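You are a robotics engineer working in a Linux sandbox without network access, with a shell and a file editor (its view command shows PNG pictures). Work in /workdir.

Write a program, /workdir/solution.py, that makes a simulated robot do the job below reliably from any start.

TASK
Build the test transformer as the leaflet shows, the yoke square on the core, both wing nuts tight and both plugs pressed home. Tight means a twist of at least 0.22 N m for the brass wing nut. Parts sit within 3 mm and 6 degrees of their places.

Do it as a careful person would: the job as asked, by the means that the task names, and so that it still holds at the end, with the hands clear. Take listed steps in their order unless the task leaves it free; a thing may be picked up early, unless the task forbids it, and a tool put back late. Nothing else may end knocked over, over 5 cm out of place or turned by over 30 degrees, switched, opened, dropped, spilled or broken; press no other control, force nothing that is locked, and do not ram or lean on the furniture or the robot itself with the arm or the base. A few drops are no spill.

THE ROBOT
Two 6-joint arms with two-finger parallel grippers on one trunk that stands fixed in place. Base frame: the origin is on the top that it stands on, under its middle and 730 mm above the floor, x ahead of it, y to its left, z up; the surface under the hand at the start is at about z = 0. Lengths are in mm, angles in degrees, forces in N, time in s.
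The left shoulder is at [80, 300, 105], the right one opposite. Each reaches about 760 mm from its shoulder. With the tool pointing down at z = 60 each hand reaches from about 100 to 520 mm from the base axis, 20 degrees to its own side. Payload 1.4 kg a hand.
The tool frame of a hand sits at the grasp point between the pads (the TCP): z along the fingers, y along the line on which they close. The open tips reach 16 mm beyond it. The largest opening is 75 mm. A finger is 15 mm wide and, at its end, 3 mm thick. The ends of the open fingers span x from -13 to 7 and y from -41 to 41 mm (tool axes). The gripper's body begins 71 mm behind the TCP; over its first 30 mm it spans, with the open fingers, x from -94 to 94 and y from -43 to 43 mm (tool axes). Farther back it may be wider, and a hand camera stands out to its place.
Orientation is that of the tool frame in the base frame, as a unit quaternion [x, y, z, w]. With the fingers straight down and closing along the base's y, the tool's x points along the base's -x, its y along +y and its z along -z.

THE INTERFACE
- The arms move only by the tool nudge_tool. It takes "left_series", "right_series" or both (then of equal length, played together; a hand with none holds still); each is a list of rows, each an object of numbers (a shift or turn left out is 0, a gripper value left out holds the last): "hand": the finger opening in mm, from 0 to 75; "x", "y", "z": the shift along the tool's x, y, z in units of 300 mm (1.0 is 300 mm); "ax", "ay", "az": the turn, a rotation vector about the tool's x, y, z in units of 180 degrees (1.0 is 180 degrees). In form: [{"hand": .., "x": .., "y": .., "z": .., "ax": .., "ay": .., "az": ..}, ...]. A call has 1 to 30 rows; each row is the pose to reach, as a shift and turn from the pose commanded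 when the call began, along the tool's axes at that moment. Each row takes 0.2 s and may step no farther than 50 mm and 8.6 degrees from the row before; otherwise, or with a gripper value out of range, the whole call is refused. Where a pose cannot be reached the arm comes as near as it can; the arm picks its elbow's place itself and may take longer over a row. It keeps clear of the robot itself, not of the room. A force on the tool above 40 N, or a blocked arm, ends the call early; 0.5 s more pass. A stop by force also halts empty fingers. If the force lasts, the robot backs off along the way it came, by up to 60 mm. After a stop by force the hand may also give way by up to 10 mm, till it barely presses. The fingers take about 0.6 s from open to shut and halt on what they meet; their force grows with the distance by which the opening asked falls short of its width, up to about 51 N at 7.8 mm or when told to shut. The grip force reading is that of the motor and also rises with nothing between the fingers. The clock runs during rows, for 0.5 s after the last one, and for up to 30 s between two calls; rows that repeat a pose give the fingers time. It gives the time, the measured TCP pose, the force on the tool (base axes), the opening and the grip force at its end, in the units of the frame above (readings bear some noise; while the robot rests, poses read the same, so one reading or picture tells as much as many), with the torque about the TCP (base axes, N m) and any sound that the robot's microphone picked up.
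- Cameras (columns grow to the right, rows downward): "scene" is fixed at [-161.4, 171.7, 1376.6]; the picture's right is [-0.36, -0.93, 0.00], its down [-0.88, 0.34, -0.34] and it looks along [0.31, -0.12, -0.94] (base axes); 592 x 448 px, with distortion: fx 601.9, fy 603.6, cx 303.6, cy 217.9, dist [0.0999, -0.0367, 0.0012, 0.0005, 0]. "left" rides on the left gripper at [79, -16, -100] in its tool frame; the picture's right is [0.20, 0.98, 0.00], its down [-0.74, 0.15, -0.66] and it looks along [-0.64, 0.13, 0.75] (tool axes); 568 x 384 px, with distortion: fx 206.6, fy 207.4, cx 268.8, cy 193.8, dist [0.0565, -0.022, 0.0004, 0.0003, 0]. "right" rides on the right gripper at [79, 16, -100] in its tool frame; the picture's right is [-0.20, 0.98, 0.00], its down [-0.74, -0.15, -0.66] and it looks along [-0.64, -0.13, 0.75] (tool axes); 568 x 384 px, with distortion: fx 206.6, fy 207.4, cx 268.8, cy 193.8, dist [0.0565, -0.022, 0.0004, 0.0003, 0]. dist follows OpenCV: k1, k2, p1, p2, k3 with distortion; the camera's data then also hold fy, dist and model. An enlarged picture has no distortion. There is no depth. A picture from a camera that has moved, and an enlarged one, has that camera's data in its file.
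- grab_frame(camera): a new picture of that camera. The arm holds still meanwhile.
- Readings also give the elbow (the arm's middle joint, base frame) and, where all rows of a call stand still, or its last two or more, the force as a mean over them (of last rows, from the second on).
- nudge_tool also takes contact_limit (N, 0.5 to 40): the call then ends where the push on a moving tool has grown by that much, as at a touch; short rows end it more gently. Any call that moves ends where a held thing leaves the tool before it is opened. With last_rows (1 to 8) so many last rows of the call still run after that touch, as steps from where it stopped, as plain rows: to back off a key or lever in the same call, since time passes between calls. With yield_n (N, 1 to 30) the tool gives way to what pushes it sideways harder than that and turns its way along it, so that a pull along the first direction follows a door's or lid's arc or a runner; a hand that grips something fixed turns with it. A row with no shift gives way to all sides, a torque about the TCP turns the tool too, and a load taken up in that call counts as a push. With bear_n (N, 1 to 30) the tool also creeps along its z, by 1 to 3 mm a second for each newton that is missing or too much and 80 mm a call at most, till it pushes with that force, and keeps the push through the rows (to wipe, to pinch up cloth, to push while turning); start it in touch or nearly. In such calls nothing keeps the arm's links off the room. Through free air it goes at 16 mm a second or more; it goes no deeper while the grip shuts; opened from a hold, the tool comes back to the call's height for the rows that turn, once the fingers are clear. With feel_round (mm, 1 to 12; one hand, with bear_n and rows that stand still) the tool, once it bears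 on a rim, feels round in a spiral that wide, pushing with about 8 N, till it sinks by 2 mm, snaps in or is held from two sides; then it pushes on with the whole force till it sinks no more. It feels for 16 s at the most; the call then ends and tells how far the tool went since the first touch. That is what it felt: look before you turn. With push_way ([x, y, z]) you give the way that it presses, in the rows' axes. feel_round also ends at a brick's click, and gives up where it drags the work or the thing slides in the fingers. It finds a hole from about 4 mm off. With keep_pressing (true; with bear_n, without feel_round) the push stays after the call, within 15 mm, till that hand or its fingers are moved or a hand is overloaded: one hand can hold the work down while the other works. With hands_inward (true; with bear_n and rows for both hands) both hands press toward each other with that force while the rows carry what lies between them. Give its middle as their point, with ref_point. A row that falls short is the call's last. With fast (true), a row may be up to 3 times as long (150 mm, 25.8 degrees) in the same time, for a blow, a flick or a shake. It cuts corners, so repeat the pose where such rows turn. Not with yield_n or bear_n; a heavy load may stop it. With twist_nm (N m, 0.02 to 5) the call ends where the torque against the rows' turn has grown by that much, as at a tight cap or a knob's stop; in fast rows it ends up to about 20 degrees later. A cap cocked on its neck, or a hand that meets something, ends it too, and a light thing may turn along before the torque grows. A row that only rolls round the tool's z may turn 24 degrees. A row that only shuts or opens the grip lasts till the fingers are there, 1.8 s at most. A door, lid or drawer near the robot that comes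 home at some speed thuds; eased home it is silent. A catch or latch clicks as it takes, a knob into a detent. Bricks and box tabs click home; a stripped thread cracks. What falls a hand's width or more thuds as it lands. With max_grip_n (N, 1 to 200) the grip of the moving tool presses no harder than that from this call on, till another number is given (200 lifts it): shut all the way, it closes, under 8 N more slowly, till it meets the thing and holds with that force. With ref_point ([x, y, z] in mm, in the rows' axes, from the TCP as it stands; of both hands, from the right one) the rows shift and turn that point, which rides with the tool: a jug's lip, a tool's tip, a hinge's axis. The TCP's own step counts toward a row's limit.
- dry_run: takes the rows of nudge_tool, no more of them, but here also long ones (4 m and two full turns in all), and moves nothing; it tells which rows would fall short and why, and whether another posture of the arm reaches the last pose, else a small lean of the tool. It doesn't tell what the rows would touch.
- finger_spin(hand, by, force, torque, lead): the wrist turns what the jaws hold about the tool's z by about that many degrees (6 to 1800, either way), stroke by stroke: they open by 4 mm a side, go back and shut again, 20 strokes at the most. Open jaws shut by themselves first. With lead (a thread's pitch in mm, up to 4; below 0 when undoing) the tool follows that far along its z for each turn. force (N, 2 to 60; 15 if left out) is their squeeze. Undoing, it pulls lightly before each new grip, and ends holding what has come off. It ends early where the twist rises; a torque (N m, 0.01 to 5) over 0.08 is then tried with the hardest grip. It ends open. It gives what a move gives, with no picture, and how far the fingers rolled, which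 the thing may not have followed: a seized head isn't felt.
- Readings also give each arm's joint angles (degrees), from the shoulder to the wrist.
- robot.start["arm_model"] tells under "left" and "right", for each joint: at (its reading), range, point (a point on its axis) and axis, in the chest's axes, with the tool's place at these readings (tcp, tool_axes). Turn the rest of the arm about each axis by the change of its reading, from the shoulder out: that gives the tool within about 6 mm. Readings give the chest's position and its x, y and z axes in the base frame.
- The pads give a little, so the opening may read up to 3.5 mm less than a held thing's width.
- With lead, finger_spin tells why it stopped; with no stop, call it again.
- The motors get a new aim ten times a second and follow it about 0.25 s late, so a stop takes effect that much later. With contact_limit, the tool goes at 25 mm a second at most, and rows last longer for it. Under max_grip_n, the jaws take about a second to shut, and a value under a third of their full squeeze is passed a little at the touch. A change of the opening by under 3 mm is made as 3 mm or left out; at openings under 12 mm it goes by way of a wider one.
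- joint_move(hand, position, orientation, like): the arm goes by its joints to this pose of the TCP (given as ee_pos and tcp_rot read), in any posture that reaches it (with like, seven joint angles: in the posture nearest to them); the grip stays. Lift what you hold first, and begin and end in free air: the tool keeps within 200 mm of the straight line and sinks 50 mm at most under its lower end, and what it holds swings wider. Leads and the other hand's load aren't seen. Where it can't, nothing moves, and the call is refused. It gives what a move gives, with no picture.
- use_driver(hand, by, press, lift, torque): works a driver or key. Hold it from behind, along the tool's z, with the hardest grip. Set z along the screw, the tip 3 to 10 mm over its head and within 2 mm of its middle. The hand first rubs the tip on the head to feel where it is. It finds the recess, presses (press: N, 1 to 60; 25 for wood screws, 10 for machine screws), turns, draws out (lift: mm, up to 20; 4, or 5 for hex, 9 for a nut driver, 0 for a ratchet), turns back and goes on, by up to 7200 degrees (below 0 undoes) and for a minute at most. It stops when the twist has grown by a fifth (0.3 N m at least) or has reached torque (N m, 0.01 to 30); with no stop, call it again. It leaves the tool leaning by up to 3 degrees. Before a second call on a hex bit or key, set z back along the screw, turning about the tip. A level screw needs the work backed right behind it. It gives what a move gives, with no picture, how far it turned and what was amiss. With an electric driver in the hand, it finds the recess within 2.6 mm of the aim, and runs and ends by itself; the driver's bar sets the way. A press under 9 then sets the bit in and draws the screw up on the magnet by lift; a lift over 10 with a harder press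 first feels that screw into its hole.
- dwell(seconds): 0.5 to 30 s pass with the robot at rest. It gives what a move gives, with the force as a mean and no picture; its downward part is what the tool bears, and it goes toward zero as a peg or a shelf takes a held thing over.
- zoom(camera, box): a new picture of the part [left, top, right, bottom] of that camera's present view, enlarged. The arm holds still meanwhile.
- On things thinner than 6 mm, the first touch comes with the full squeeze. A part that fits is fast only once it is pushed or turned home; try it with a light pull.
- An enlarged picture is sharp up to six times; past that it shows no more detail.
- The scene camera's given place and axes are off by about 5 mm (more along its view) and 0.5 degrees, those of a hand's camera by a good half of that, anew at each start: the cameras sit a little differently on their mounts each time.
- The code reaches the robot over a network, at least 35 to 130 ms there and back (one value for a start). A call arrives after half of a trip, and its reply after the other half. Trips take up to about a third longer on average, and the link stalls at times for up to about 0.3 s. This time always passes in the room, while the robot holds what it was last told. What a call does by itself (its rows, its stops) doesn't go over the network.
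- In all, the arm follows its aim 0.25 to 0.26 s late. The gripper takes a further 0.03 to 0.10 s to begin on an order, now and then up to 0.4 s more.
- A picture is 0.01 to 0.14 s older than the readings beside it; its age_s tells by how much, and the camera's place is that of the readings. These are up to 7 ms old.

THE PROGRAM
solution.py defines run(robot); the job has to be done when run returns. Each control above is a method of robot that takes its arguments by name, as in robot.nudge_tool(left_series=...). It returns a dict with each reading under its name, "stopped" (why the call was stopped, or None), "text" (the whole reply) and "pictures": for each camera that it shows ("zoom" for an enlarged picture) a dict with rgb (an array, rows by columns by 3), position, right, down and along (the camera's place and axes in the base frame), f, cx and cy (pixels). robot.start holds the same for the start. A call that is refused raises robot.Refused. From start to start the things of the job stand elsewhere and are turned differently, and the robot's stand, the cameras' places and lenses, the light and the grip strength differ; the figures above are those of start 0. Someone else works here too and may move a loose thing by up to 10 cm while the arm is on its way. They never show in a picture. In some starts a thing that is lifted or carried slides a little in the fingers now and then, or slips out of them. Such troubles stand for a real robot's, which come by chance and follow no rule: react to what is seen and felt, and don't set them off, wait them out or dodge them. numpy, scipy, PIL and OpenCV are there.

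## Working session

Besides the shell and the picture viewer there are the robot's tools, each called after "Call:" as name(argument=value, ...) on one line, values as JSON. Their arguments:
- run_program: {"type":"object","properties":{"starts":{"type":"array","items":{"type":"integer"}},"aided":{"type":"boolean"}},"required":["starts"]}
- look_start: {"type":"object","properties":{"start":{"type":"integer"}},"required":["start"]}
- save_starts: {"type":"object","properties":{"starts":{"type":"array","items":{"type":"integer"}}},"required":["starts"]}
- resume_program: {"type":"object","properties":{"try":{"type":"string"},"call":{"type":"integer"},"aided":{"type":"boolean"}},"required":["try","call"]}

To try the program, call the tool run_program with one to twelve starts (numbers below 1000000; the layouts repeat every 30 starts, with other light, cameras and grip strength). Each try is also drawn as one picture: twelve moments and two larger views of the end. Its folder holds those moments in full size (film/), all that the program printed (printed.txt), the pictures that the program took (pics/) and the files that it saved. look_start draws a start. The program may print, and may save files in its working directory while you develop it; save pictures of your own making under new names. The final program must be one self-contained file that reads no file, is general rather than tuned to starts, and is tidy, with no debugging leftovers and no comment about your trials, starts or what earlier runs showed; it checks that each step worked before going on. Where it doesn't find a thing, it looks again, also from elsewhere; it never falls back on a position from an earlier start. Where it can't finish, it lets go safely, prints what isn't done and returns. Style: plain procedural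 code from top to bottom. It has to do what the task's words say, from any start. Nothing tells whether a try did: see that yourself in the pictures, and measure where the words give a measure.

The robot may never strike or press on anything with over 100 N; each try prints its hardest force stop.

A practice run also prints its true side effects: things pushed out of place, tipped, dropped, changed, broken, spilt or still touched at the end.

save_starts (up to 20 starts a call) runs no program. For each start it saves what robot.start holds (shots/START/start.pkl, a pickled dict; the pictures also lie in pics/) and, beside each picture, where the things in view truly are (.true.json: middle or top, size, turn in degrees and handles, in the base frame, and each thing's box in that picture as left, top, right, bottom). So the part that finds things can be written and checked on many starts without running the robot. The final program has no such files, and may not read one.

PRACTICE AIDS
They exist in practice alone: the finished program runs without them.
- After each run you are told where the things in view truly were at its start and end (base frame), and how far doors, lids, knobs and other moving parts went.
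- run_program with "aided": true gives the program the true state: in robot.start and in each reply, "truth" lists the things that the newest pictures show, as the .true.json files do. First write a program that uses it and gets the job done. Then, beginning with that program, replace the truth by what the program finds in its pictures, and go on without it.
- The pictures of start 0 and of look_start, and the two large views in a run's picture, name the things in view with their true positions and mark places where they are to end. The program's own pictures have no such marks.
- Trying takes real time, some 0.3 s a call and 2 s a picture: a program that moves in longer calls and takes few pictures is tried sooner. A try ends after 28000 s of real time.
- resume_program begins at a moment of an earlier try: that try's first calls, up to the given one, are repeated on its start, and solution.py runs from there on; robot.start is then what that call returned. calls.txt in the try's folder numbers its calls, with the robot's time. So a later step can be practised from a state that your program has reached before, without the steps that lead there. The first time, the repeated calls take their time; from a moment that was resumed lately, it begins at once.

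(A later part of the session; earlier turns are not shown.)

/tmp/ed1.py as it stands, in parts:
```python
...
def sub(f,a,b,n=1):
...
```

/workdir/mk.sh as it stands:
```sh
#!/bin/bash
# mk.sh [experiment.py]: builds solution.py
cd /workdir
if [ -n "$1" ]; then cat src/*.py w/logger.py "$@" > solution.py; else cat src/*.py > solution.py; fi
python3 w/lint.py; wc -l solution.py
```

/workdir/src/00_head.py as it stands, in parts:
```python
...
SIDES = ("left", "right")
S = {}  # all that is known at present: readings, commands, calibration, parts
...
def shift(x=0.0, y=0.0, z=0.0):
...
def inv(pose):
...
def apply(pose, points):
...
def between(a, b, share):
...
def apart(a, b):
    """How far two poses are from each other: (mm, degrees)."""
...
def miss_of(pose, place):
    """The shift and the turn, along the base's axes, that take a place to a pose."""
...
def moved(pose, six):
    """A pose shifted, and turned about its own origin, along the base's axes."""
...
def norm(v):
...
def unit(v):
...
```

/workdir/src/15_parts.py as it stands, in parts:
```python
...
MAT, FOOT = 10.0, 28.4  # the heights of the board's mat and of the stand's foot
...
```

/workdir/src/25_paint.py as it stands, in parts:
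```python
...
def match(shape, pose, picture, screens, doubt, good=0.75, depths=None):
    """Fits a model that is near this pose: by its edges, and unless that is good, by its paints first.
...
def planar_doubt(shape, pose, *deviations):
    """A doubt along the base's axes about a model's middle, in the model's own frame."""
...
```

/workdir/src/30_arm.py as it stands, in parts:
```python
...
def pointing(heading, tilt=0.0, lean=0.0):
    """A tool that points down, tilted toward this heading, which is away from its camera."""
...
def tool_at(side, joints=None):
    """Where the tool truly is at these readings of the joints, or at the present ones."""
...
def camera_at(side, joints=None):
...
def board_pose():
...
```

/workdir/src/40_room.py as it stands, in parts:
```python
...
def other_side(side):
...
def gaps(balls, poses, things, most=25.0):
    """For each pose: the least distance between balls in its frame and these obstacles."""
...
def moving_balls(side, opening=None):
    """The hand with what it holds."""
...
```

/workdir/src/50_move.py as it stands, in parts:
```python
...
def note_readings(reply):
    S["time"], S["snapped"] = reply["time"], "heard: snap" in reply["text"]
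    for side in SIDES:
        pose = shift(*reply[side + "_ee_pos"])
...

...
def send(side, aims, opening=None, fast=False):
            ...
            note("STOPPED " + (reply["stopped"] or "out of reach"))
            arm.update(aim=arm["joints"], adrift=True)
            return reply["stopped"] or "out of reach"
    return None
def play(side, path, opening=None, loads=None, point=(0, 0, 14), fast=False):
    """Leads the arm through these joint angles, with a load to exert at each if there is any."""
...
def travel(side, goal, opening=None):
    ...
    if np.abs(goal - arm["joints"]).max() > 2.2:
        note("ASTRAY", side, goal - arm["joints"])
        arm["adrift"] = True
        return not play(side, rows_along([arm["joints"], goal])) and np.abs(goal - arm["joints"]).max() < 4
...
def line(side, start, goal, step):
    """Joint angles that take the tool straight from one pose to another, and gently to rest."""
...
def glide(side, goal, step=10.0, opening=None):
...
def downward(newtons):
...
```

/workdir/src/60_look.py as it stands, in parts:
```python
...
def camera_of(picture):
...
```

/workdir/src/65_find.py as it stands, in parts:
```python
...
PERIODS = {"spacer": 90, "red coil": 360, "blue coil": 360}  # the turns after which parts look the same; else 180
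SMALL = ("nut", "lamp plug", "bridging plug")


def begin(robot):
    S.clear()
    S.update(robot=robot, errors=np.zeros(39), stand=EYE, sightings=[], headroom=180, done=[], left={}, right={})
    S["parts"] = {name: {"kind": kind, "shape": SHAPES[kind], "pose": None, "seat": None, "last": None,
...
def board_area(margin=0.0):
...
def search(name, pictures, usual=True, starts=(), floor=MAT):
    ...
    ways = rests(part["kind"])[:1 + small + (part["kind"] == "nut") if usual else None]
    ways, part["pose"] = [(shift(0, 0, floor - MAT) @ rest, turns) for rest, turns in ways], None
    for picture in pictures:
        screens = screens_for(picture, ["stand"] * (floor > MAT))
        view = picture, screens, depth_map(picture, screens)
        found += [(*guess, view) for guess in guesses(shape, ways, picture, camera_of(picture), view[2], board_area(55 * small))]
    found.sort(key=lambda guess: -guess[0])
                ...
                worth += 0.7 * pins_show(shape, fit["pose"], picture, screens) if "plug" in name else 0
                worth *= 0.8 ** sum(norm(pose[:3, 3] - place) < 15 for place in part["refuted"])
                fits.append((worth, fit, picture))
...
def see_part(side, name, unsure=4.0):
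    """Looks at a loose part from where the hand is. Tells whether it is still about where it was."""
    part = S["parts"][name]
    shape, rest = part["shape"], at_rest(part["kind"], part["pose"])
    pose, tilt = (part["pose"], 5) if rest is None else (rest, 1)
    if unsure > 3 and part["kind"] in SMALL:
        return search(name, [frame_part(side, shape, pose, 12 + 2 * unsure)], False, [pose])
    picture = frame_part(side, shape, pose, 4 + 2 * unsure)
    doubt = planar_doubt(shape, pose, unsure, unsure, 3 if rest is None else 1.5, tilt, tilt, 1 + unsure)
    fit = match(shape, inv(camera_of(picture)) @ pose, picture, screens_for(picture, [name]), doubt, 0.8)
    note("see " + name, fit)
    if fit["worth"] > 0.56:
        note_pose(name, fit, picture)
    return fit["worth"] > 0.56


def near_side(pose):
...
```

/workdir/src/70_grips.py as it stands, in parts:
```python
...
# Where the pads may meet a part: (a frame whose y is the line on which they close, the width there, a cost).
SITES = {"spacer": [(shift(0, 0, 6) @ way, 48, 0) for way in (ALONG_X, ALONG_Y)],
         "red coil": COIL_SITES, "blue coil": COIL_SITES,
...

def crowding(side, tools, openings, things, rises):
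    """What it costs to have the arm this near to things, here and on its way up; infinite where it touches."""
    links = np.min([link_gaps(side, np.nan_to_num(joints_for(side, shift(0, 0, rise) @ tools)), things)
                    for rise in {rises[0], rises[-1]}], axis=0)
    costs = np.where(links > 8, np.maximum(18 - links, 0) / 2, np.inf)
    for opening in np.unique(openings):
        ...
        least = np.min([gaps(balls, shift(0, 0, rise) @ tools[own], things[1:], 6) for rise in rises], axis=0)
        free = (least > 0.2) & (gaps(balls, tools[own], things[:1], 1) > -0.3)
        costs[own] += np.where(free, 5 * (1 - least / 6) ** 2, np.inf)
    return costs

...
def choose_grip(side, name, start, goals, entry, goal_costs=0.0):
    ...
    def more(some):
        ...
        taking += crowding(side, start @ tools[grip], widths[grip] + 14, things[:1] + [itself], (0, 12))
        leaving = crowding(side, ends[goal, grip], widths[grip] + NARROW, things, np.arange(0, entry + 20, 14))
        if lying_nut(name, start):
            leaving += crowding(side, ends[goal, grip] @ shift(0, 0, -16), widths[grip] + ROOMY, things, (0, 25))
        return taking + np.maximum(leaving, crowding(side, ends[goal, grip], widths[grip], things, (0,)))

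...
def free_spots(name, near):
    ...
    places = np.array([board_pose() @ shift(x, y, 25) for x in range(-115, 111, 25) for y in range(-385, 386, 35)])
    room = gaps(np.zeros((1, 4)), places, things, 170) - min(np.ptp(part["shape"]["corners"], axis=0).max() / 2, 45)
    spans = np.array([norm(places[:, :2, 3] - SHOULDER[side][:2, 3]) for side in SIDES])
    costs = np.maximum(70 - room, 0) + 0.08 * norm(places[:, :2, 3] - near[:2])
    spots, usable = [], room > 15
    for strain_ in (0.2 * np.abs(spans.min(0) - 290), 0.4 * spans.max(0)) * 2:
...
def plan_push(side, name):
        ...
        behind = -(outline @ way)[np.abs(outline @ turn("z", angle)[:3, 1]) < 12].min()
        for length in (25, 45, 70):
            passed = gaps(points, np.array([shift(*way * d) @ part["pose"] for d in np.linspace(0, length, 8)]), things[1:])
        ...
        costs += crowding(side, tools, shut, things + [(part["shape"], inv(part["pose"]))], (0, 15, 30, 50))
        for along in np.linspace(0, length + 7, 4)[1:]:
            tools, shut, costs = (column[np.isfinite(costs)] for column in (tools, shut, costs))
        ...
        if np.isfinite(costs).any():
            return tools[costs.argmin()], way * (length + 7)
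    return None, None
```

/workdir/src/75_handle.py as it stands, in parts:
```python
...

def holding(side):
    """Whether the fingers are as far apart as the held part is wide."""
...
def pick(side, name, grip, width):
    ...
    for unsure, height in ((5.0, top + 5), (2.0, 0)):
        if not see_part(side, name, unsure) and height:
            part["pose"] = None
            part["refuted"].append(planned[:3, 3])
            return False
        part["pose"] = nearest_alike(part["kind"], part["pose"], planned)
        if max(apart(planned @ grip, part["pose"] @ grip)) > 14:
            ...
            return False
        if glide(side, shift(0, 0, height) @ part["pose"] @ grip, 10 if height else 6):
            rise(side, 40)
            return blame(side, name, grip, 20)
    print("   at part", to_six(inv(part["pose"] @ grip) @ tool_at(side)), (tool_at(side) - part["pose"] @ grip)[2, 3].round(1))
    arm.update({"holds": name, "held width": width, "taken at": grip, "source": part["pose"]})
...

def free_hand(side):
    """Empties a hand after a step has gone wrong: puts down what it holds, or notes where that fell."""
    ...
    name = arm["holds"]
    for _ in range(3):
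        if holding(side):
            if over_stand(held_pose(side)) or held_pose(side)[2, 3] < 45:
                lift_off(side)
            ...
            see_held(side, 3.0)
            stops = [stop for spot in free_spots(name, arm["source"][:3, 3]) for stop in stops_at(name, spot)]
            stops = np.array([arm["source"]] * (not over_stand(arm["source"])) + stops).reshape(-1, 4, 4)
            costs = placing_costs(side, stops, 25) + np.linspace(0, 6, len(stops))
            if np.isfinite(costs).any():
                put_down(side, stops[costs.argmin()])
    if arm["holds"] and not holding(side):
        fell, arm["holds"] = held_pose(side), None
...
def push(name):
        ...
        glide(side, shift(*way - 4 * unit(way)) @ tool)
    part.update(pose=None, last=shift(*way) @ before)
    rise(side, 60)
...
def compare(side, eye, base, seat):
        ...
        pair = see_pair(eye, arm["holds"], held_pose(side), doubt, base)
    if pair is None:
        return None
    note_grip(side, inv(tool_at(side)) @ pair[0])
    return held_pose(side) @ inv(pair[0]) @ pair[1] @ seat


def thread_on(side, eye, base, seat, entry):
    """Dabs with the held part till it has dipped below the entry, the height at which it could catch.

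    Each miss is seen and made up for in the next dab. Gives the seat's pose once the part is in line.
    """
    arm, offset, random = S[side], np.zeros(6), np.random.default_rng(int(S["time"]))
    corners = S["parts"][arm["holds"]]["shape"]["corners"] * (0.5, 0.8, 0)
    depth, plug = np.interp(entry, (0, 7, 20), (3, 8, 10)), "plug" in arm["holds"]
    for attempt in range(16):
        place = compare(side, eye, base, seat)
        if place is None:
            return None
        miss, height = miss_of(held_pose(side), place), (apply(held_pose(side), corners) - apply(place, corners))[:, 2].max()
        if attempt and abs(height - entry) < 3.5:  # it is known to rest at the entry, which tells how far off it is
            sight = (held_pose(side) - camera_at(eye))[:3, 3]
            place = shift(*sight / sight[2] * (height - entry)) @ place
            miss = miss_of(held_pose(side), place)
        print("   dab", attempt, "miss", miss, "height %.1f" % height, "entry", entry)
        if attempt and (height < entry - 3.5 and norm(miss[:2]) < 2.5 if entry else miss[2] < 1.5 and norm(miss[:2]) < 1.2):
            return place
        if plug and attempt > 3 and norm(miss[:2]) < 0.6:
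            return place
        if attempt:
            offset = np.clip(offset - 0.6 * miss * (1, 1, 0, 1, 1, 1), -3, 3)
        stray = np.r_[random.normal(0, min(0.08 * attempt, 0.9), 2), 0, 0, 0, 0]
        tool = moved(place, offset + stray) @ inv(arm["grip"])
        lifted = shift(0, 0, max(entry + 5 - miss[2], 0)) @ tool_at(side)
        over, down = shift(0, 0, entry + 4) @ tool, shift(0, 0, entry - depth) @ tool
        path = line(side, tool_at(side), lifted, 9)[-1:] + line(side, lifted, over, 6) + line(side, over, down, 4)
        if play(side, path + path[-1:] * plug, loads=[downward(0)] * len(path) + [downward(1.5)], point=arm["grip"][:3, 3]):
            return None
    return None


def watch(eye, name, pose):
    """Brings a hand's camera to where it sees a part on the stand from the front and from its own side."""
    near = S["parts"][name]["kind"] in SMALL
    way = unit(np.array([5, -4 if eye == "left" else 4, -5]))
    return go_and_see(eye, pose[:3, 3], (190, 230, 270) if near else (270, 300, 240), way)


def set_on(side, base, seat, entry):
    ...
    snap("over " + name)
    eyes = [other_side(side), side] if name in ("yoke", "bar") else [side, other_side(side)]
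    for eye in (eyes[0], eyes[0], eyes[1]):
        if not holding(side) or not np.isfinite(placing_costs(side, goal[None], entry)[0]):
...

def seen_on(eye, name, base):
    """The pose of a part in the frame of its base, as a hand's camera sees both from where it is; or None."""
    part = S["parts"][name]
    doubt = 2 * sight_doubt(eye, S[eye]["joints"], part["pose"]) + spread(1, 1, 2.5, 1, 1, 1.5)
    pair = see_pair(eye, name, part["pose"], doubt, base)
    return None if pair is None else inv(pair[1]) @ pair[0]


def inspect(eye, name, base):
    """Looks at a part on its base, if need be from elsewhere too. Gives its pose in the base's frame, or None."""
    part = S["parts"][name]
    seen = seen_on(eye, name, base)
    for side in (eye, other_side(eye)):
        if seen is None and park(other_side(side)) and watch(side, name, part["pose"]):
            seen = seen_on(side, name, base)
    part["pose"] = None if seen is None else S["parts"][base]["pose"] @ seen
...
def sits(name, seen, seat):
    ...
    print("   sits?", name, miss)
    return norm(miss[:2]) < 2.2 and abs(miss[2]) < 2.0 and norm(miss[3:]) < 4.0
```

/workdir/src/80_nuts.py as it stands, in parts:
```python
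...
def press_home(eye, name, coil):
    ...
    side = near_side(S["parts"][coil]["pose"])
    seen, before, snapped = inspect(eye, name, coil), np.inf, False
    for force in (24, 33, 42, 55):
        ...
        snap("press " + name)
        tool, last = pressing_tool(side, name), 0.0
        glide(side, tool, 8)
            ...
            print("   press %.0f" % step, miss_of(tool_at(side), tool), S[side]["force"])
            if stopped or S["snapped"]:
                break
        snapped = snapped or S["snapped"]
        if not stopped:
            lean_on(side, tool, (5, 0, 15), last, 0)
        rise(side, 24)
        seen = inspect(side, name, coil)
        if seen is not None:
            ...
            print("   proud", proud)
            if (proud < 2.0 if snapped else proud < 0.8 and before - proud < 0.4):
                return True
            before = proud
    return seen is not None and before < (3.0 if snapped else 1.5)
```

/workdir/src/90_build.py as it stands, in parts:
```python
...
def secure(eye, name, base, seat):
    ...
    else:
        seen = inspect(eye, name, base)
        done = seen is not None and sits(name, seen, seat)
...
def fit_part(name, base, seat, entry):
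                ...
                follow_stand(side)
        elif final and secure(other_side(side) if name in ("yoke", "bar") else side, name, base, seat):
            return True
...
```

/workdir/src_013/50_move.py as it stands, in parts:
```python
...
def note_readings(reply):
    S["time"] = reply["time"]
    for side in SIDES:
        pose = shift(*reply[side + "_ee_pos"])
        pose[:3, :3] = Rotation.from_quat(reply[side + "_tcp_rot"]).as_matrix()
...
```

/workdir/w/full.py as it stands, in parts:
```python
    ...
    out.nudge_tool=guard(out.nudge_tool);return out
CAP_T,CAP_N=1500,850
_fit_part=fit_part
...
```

```bash
cd /workdir && cp -r src src_015 && cat > /tmp/ed20.py <<'EOF'
exec(open('/tmp/ed1.py').read().split('# 1 match')[0])
# 1 stops
sub('50_move.py','''            arm.update(aim=arm["joints"], adrift=True)
''','''            for each in SIDES:
                S[each].update(aim=S[each]["joints"], adrift=True)
''')
sub('50_move.py','''    S["time"], S["snapped"] = reply["time"], "heard: snap" in reply["text"]
''','''    S["time"] = reply["time"]
    S["snaps"] += "heard: snap" in reply["text"]
''')
sub('50_move.py','> 2.2:\n        note("ASTRAY"','> 1.6:\n        note("ASTRAY"')
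sub('65_find.py','headroom=180, done=[],','headroom=180, snaps=0, done=[],')
# 2 search
sub('65_find.py','''    ways, part["pose"] = [(shift(0, 0, floor - MAT) @ rest, turns) for rest, turns in ways], None
''','''    ways, part["pose"] = [(shift(0, 0, floor - MAT) @ rest, turns) for rest, turns in ways], None
    area = board_area(55 if small or "coil" in name else 0 if usual else 25)
''')
sub('65_find.py','view[2], board_area(55 * small))]','view[2], area)]')
sub('65_find.py','''                worth *= 0.8 ** sum(''','''                worth *= 0.88 if "coil" in name and pose[2, 2] < 0.7 else 1  # its far end may hide the sockets
                worth *= 0.8 ** sum(''')
sub('65_find.py','''    """Looks at a loose part from where the hand is. Tells whether it is still about where it was."""
''','''    """Looks at a loose part from where the hand is, and if unsure all round it. Tells whether it showed."""
''')
sub('65_find.py','''    if unsure > 3 and part["kind"] in SMALL:
        return search(name, [frame_part(side, shape, pose, 12 + 2 * unsure)], False, [pose])
    picture = frame_part(side, shape, pose, 4 + 2 * unsure)
    doubt = planar_doubt(shape, pose, unsure, unsure, 3 if rest is None else 1.5, tilt, tilt, 1 + unsure)
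    fit = match(shape, inv(camera_of(picture)) @ pose, picture, screens_for(picture, [name]), doubt, 0.8)
    note("see " + name, fit)
    if fit["worth"] > 0.56:
        note_pose(name, fit, picture)
    return fit["worth"] > 0.56
''','''    if unsure > 3 and part["kind"] in SMALL:
        return search(name, [frame_part(side, shape, pose, 12 + 2 * unsure)], False, [pose])
    picture = frame_part(side, shape, pose, 4 + 2 * unsure)
    doubt = planar_doubt(shape, pose, unsure, unsure, 3 if rest is None else 1.5, tilt, tilt, 1 + unsure)
    fit = match(shape, inv(camera_of(picture)) @ pose, picture, screens_for(picture, [name]), doubt, 0.8)
    note("see " + name, fit)
    if fit["worth"] > (0.72 if unsure > 3 else 0.56):
        note_pose(name, fit, picture)
        return True
    return unsure > 3 and search(name, [frame_part(side, shape, pose, 50)], False, [camera_of(picture) @ fit["pose"], pose])
''')
sub('70_grips.py','''    room = gaps(np.zeros((1, 4)), places, things, 170) - min(np.ptp(part["shape"]["corners"], axis=0).max() / 2, 45)
''','''    half = min(np.ptp(part["shape"]["corners"], axis=0).max() / 2, 45)
    room = gaps(np.zeros((1, 4)), places, things, 170) - half
''')
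sub('70_grips.py','spots, usable = [], room > 15','spots, usable = [], (room > 15) & ((inv(board_pose()) @ places)[:, 0, 3] > half - 134)')
# 3 slack
sub('70_grips.py','''def crowding(side, tools, openings, things, rises):
    """What it costs to have the arm this near to things, here and on its way up; infinite where it touches."""
''','''def crowding(side, tools, openings, things, rises, slack=0.0):
    """What it costs to have the arm this near to things, here and on its way up; infinite where it touches.

    With slack, it may at a high cost use up so many mm of what its model has to spare.
    """
''')
sub('70_grips.py','costs = np.where(links > 8, np.maximum(18 - links, 0) / 2, np.inf)','costs = np.where(links > 8 - 2 * slack, np.maximum(18 - links, 0) / 2 + 5 * np.maximum(8 - links, 0), np.inf)')
sub('70_grips.py','''        free = (least > 0.2) & (gaps(balls, tools[own], things[:1], 1) > -0.3)
        costs[own] += np.where(free, 5 * (1 - least / 6) ** 2, np.inf)
''','''        free = (least > 0.2 - slack) & (gaps(balls, tools[own], things[:1], 1) > -0.3)
        costs[own] += np.where(free, 5 * (1 - least / 6) ** 2 + 20 * np.maximum(0.2 - least, 0), np.inf)
''')
sub('70_grips.py','widths[grip] + NARROW, things, np.arange(0, entry + 20, 14))','widths[grip] + NARROW, things, np.arange(0, entry + 20, 14), 1.5)')
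sub('70_grips.py','crowding(side, ends[goal, grip], widths[grip], things, (0,)))','crowding(side, ends[goal, grip], widths[grip], things, (0,), 1.0))')
sub('70_grips.py','''[(shift(0, 0, 6) @ way, 48, 0) for way in (ALONG_X, ALONG_Y)]''','''[(way @ shift(x, 0, 6), 48, abs(x) / 4) for way in (ALONG_X, ALONG_Y) for x in (0, -12, 12)]''')
# 7 pushes
sub('70_grips.py','for length in (25, 45, 70):','for length in (30, 50, 70):')
sub('70_grips.py','np.linspace(0, length + 7, 4)[1:]','np.linspace(0, length + 18, 4)[1:]')
sub('70_grips.py','way * (length + 7)','way * (length + 18)')
sub('75_handle.py','last=shift(*way) @ before','last=shift(*way - 18 * unit(way)) @ before')
# pick
sub('75_handle.py','''        if not see_part(side, name, unsure) and height:
            part["pose"] = None
            part["refuted"].append(planned[:3, 3])
            return False
''','''        if not see_part(side, name, unsure) and (height or part["kind"] not in SMALL):
            part["pose"] = None
            part["refuted"].append(planned[:3, 3])
            return False
''')
sub('75_handle.py','''        if glide(side, shift(0, 0, height) @ part["pose"] @ grip, 10 if height else 6):
            rise(side, 40)
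            return blame(side, name, grip, 20)
''','''        if not arrive(side, shift(0, 0, height) @ part["pose"] @ grip, 10 if height else 6, 4.0 if height else 1.5):
            rise(side, 40)
            return blame(side, name, grip, 20)
''')
sub('75_handle.py','''def holding(side):''','''def arrive(side, goal, step, within):
    """Glides to a pose, and makes up for a miss of more than that. Tells whether nothing was in the way."""
    stopped = glide(side, goal, step)
    miss = (tool_at(side) - goal)[:3, 3]
    if not stopped and within < norm(miss) < 7:
        note("makes up for", miss)
        stopped = glide(side, shift(*-0.7 * miss) @ goal, step)
    return not stopped and norm((tool_at(side) - goal)[:3, 3]) < within + 3.5


def holding(side):''')
# free_hand
sub('75_handle.py','''def free_hand(side):''','''def rough_stops(side, spot):
    """Poses in which the held part is down at the mat at this place, whichever way up that is."""
    points = moving_balls(side)[:, :3]
    tools = [pointing(heading, tilt) for heading in range(0, 360, 30) for tilt in (10, 30)]
    return [shift(*spot, MAT - apply(tool, points)[:, 2].min()) @ tool @ S[side]["grip"] for tool in tools]


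def free_hand(side):''')
sub('75_handle.py','''            stops = [stop for spot in free_spots(name, arm["source"][:3, 3]) for stop in stops_at(name, spot)]
            stops = np.array([arm["source"]] * (not over_stand(arm["source"])) + stops).reshape(-1, 4, 4)
            costs = placing_costs(side, stops, 25) + np.linspace(0, 6, len(stops))
            if np.isfinite(costs).any():
                put_down(side, stops[costs.argmin()])
''','''            spots = free_spots(name, arm["source"][:3, 3])
            neat = [arm["source"]] * (not over_stand(arm["source"])) + [stop for spot in spots for stop in stops_at(name, spot)]
            stops = np.array(neat[:len(neat) * (attempt < 2)] + [stop for spot in spots for stop in rough_stops(side, spot)])
            costs = placing_costs(side, stops.reshape(-1, 4, 4), 25) + np.linspace(0, 12, len(stops))
            costs[len(neat):] += 20
            if np.isfinite(costs).any() and put_down(side, stops[costs.argmin()]):
                S["parts"][name]["pose"] = at_rest(KINDS[name], S["parts"][name]["pose"])
''')
sub('75_handle.py','''    for _ in range(3):
        if holding(side):
            if over_stand''','''    for attempt in range(4):
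        if holding(side):
            if over_stand''')
# thread_on
s=open('src/75_handle.py').read()
a=s.index('def thread_on(');b=s.index('def watch(')
s=s[:a]+'''def thread_on(side, eye, base, seat, entry):
    """Dabs with the held part till it has dipped below the entry, the height at which it could catch.

    Each miss is seen and made up for in the next dab. Gives the pose to aim the part at once it is in line.
    """
    arm, offset, random = S[side], np.zeros(6), np.random.default_rng(int(S["time"]))
    corners, first = S["parts"][arm["holds"]]["shape"]["corners"] * (0.5, 0.8, 0), arm["grip"]
    depth, plug, aimed = np.interp(entry, (0, 7, 20), (3, 8, 10)), "plug" in arm["holds"], None
    dip = 2.7 if plug else 3.5

    def height_over(place):
        heights = (apply(held_pose(side), corners) - apply(place, corners))[:, 2]
        return heights.max() if entry else heights.min()

    for attempt in range(16):
        arm["grip"] = between(first, arm["grip"], 0.6) if plug else arm["grip"]
        place = compare(side, eye, base, seat)
        if place is None:
            return None
        sight, height = unit((held_pose(side) - camera_at(eye))[:3, 3]), height_over(place)
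        if attempt and abs(height - entry) < dip:  # it is known to rest at the entry, which tells how far off it is
            place = shift(*sight / sight[2] * (height - entry)) @ place
        elif attempt and height < entry and eye != side:  # so does its being in line
            along = (held_pose(side) - place)[:2, 3] @ sight[:2] / (sight[:2] @ sight[:2])
            place = shift(*sight * np.clip(along, -5, 5)) @ place
        miss = miss_of(held_pose(side), place)
        print("   dab", attempt, "miss", miss, "height %.1f" % height, "entry", entry)
        if attempt and not entry and abs(height) < dip and norm(miss[:2]) < 1.2:
            return shift(0, 0, (place - aimed)[2, 3]) @ aimed
        if attempt and entry and max(height, height_over(place)) < entry - dip and norm(miss[:2]) < 2.5:
            return place
        if plug and attempt > 3 and norm(miss[:2]) < 0.6:
            return place
        if attempt:
            offset = np.clip(offset - (0.6 if attempt < 4 else 0.4) * miss * (1, 1, 0, 1, 1, 1), -3, 3)
        aimed = moved(place, offset + np.r_[random.normal(0, min(0.08 * attempt, 0.9), 2), 0, 0, 0, 0])
        tool = aimed @ inv(arm["grip"])
        lifted = shift(0, 0, max(entry + 5 - miss[2], 0)) @ tool_at(side)
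        over, down = shift(0, 0, entry + 4) @ tool, shift(0, 0, entry - depth) @ tool
        path = line(side, tool_at(side), lifted, 9)[-1:] + line(side, lifted, over, 6) + line(side, over, down, 4)
        if play(side, path + path[-1:] * plug, loads=[downward(0)] * len(path) + [downward(1.5)], point=arm["grip"][:3, 3]):
            return None
    return None


'''+s[b:]
open('src/75_handle.py','w').write(s)
sub('75_handle.py','''    eyes = [other_side(side), side] if name in ("yoke", "bar") else [side, other_side(side)]
''','''    eyes, S["snaps"] = [other_side(side), side] if name in LONG else [side, other_side(side)], 0
''')
sub('65_find.py','''SMALL = ("nut", "lamp plug", "bridging plug")
''','''SMALL = ("nut", "lamp plug", "bridging plug")
LONG = ("yoke", "bar")  # these hide their seats from the hand that holds them, so the other hand watches
''')
sub('90_build.py','other_side(side) if name in ("yoke", "bar") else side','other_side(side) if name in LONG else side')
sub('75_handle.py','''def seen_on(eye, name, base):
    """The pose of a part in the frame of its base, as a hand's camera sees both from where it is; or None."""
''','''def seen_on(eye, name, base, seat):
    """The pose of a part in the frame of its base, as a hand's camera sees both from where it is; or None."""
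''')
sub('75_handle.py','''    return None if pair is None else inv(pair[1]) @ pair[0]
''','''    if pair is None:
        return None
    seen = inv(pair[1]) @ pair[0]
    sight, height = (seen - inv(pair[1]) @ camera_at(eye))[:3, 3], (seen - seat)[2, 3]
    if name in LONG and abs(height) < 3.5:  # it lies on what is under it, which tells how far off it is
        return shift(*-sight / sight[2] * height) @ seen
    return seen
''')
sub('75_handle.py','def inspect(eye, name, base):','def inspect(eye, name, base, seat):')
sub('75_handle.py','seen = seen_on(eye, name, base)','seen = seen_on(eye, name, base, seat)')
sub('75_handle.py','seen = seen_on(side, name, base)','seen = seen_on(side, name, base, seat)')
sub('75_handle.py','norm(miss[:2]) < 2.2 and','norm(miss[:2]) < (1.8 if name == "yoke" else 2.4) and')
sub('90_build.py','seen = inspect(eye, name, base)','seen = inspect(eye, name, base, seat)')
sub('80_nuts.py','seen, before, snapped = inspect(eye, name, coil), np.inf, False','seen, before = inspect(eye, name, coil, HOME), np.inf')
sub('80_nuts.py','seen = inspect(side, name, coil)','seen = inspect(side, name, coil, HOME)')
sub('80_nuts.py','tool, last = pressing_tool(side, name), 0.0','tool, last, snaps = pressing_tool(side, name), 0.0, S["snaps"]')
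sub('80_nuts.py','''            if stopped or S["snapped"]:
                break
        snapped = snapped or S["snapped"]
''','''            if stopped or S["snaps"] > snaps:
                break
''')
sub('80_nuts.py','proud < 2.0 if snapped else','proud < 2.0 if S["snaps"] else')
sub('80_nuts.py','(3.0 if snapped else 1.5)','(3.0 if S["snaps"] else 1.5)')
EOF
python3 /tmp/ed20.py && ./mk.sh w/full.py && sed -n 1,60p w/smoke.py | head -80
```

```text
unused: []
twice: ['fit_part', 'run', 'logged']
2400 solution.py
# control flow, reach and clearance of the whole job with a perfect arm and perfect eyes
from t8 import *
import traceback
G=vars(dev);EV=[];TRUE={};NUT={}
def fplay(side,path,opening=None,loads=None,point=None,fast=False):
    arm=S[side]
    if leeway(side,np.array(path)).min()<-.5: EV.append('REACH@'+sys._getframe(1).f_code.co_name+'/'+sys._getframe(2).f_code.co_name);return 'out of reach'
    ops=np.broadcast_to(opening,len(path));who=sys._getframe(1).f_code.co_name
    for q,o in list(zip(path,ops)):
        if o is not None: fopen(side,o,0)
        if who in('travel',) or np.abs(q-arm['joints']).max()>.5:
            th=things_around(S.get('now'));oa=arm_obstacles(other_side(side));th=th[:1]+oa[:1]+oa[2:]+oa[1:2]+th[1:];nm=['room','forearm','hand','wrist']+[k for k,p in S['parts'].items() if p['pose'] is not None and k!=S.get('now')]
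            b=hand_balls(side,round(arm['width']));T=tool_at(side,q)
            o_=other_side(side);b2=hand_balls(o_,round(S[o_]['width']));d=(norm(apply(T,b[:,:3])[:,None]-apply(tool_at(o_),b2[:,:3]))-b[:,3:]-b2[:,3]).min()
            if d<10: EV.append('HANDS@%s %.0f'%(who,d))
            if gap(b,T,th[2:3])<0 and link_gaps(side,q[None],th[2:3])[0]>0: del th[2],nm[2]
            if arm_gap(side,q,b,th)<-1 and not(arm_gap(side,q,b,th[1:])>-1 and arm_gap(side,q,b,th)>-4.5 and who in('glide','bear_down')):
                g=[min(gap(b,T,[t]),link_gaps(side,q[None],[t])[0]) for t in th];e='HIT %s@%s'%(nm[int(np.argmin(g))] if min(g)<-1 else 'trunk',who)
                if not any(x.startswith(e) for x in EV[-3:]): EV.append(e+' %.0f'%min(g))
        arm['joints']=arm['aim']=q
    S['time']+=.5+.2*len(path);arm['twist']=.5;S['snapped']=True
def fopen(side,o,rows=3):
    arm=S[side];arm['opening']=o;arm['width']=max(o,arm['held width']-.5) if arm['holds'] else (33 if o==0 and 'nut' in S.get('now','') and tool_at(side)[2,3]>150 else o)
def fpair(eye,name,pose,doubt,base):
    if 'plug' in name and not any(S[s]['holds'] for s in SIDES):
        NUT[name]=NUT.get(name,0)+1
        if NUT[name]>1: pose=S['parts'][base]['pose']@HOME
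    return pose,shift(0,0,min(pose[2,3]-120,0)*(name=='yoke'))@S['parts'][base]['pose']
def fnut(side,name,near,u=4):
    p=S['parts'][name];NUT[name]=NUT.get(name,0)+1;y=90*np.sign((inv(stand_pose())@near)[1,3])
    p['pose']=stand_pose()@shift(0,y,160-3*min(NUT[name]-1,2))@turn('z',70*NUT[name]);return p['pose']
def ffind(name):
    p=S['parts'][name];p['pose']=shift(*(p['last'][:3,3]-TRUE[name][:3,3])*(1,1,0)*.85)@TRUE[name];TRUE[name]=p['pose'];return True
def fnote(what,*a):
    if what.startswith('PLAN'): EV.append('%s%s %s'%(a[0][0],'' if a[1] else '~',a[2][5:].replace(' ','')))
    elif what[:4] in('WENT','PUSH','FELL'): EV.append(what)
_tr=G['travel'];_w=G['watch']
def ftravel(side,goal,opening=None):
    r=_tr(side,goal,opening)
    if not r: EV.append('NOWAY@'+sys._getframe(1).f_code.co_name)
    return r
def fwatch(*a):
    r=_w(*a)
    if not r: EV.append('NOWATCH')
    return r
G.update(play=fplay,open_to=fopen,see_pair=fpair,see_nut=fnut,find=ffind,note=fnote,print=lambda*a:0,snap=lambda*a:0,travel=ftravel,watch=fwatch,
  see_part=lambda*a:True,see_held=lambda*a:True,see_stand=lambda*a:None,follow_stand=lambda*a:None)
for n in map(int,sys.argv[1:]):
    world(n);S['errors'][[9,27]]=float(os.environ.get('E4',0));S['errors'][[11,29]]=float(os.environ.get('E6',0));S['headroom']=95;S['error doubt']=np.eye(39);NUT.clear();t0=time.time();line='';P=S['parts']
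    for k,nm in enumerate(LOOSE):
        if P[nm]['pose'] is None: P[nm]['pose']=stand_pose()@shift(-100,-200-12*k)@turn('z',n*40)@rests(P[nm]['kind'])[0][0]
    for st in STEPS:
        if st[0]=='left nut': del P['bar'];P['stand']['shape']=SHAPES['stand with bar']
        EV.clear();S['now']=st[0];swap_twins(st[0],True);TRUE.update({k:p['pose'] for k,p in P.items()})
        try: ok=fit_part(*st)
        except Exception: traceback.print_exc();ok=False
        if not ok or any(e[0].isupper() for e in EV) or len(EV)>2 or '-v' in os.environ.get('V',''): line+=' |%s: %s'%(st[0],', '.join(EV[:12]))
        if not ok: line+=' FAILED';break
    print(n,'%.0fs sim %.0f'%(time.time()-t0,S['time']),line,flush=True)
```

```bash
cd /workdir && cat > /tmp/ed21.py <<'EOF'
exec(open('/tmp/ed1.py').read().split('# 1 match')[0])
sub('75_handle.py','''        if not see_part(side, name, unsure) and (height or part["kind"] not in SMALL):
            part["pose"] = None
            part["refuted"].append(planned[:3, 3])
            return False
        part["pose"] = nearest_alike(part["kind"], part["pose"], planned)
        if max(apart(planned @ grip, part["pose"] @ grip)) > 14:
            print("   elsewhere", apart(planned @ grip, part["pose"] @ grip))
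            return False
''','''        if see_part(side, name, unsure) or (not height and part["kind"] in SMALL):
            part["pose"] = nearest_alike(part["kind"], part["pose"], planned)
        else:
            part["pose"] = None
            part["refuted"].append(planned[:3, 3])
        if part["pose"] is None or max(apart(planned @ grip, part["pose"] @ grip)) > 14:
            print("   elsewhere", part["pose"] is None or apart(planned @ grip, part["pose"] @ grip))
            if not height:
                rise(side, 40)
            return False
''')
sub('75_handle.py','''            stops = np.array(neat[:len(neat) * (attempt < 2)] + [stop for spot in spots for stop in rough_stops(side, spot)])
            costs = placing_costs(side, stops.reshape(-1, 4, 4), 25) + np.linspace(0, 12, len(stops))
            costs[len(neat):] += 20
''','''            stops = np.reshape(neat + [stop for spot in spots for stop in rough_stops(side, spot)], (-1, 4, 4))
            costs = placing_costs(side, stops, 25) + np.linspace(0, 12, len(stops))
            costs[:len(neat)] += -20 if attempt < 2 else 20
''')
EOF
python3 /tmp/ed21.py && sed -i "s/S\['snapped'\]=True/S['snaps']=S.get('snaps',0)+1/" w/smoke.py && ./mk.sh w/full.py && cd w && (timeout 550 python3 smoke.py 10 1 2 5 6 8 > /tmp/s1.txt 2>&1 & timeout 550 python3 smoke.py 9 14 17 19 20 21 > /tmp/s2.txt 2>&1; wait; cat /tmp/s1.txt /tmp/s2.txt | cut -c1-400)
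```

```text
unused: []
twice: ['fit_part', 'run', 'logged']
2402 solution.py
10 30s sim 389 
1 62s sim 422  |left nut: r~ 9>61, HIT room@glide -3, HIT right nut@glide -3, r 30>30
2 23s sim 380 
5 26s sim 386 
6 66s sim 441  |yoke: l 25>25, HIT hand@glide -5
8 70s sim 418 
9 40s sim 409 
14 39s sim 382  |left nut: r~ 4>61, HIT room@glide -3, l 20>20
17 47s sim 434  |right nut: PUSH right nut, r~ 34>61, r 20>20
19 51s sim 407 
20 48s sim 419 
21 53s sim 414  |left spacer: l 20>20, HIT red coil@glide -1 |bridging plug: PUSH bridging plug, r 35>55
```

```bash
cd /workdir && sed -i 's/CAP_T,CAP_N=1500,850/CAP_T,CAP_N=1700,950/' w/full.py && ./mk.sh w/full.py
```

```text
unused: []
twice: ['fit_part', 'run', 'logged']
2402 solution.py
```

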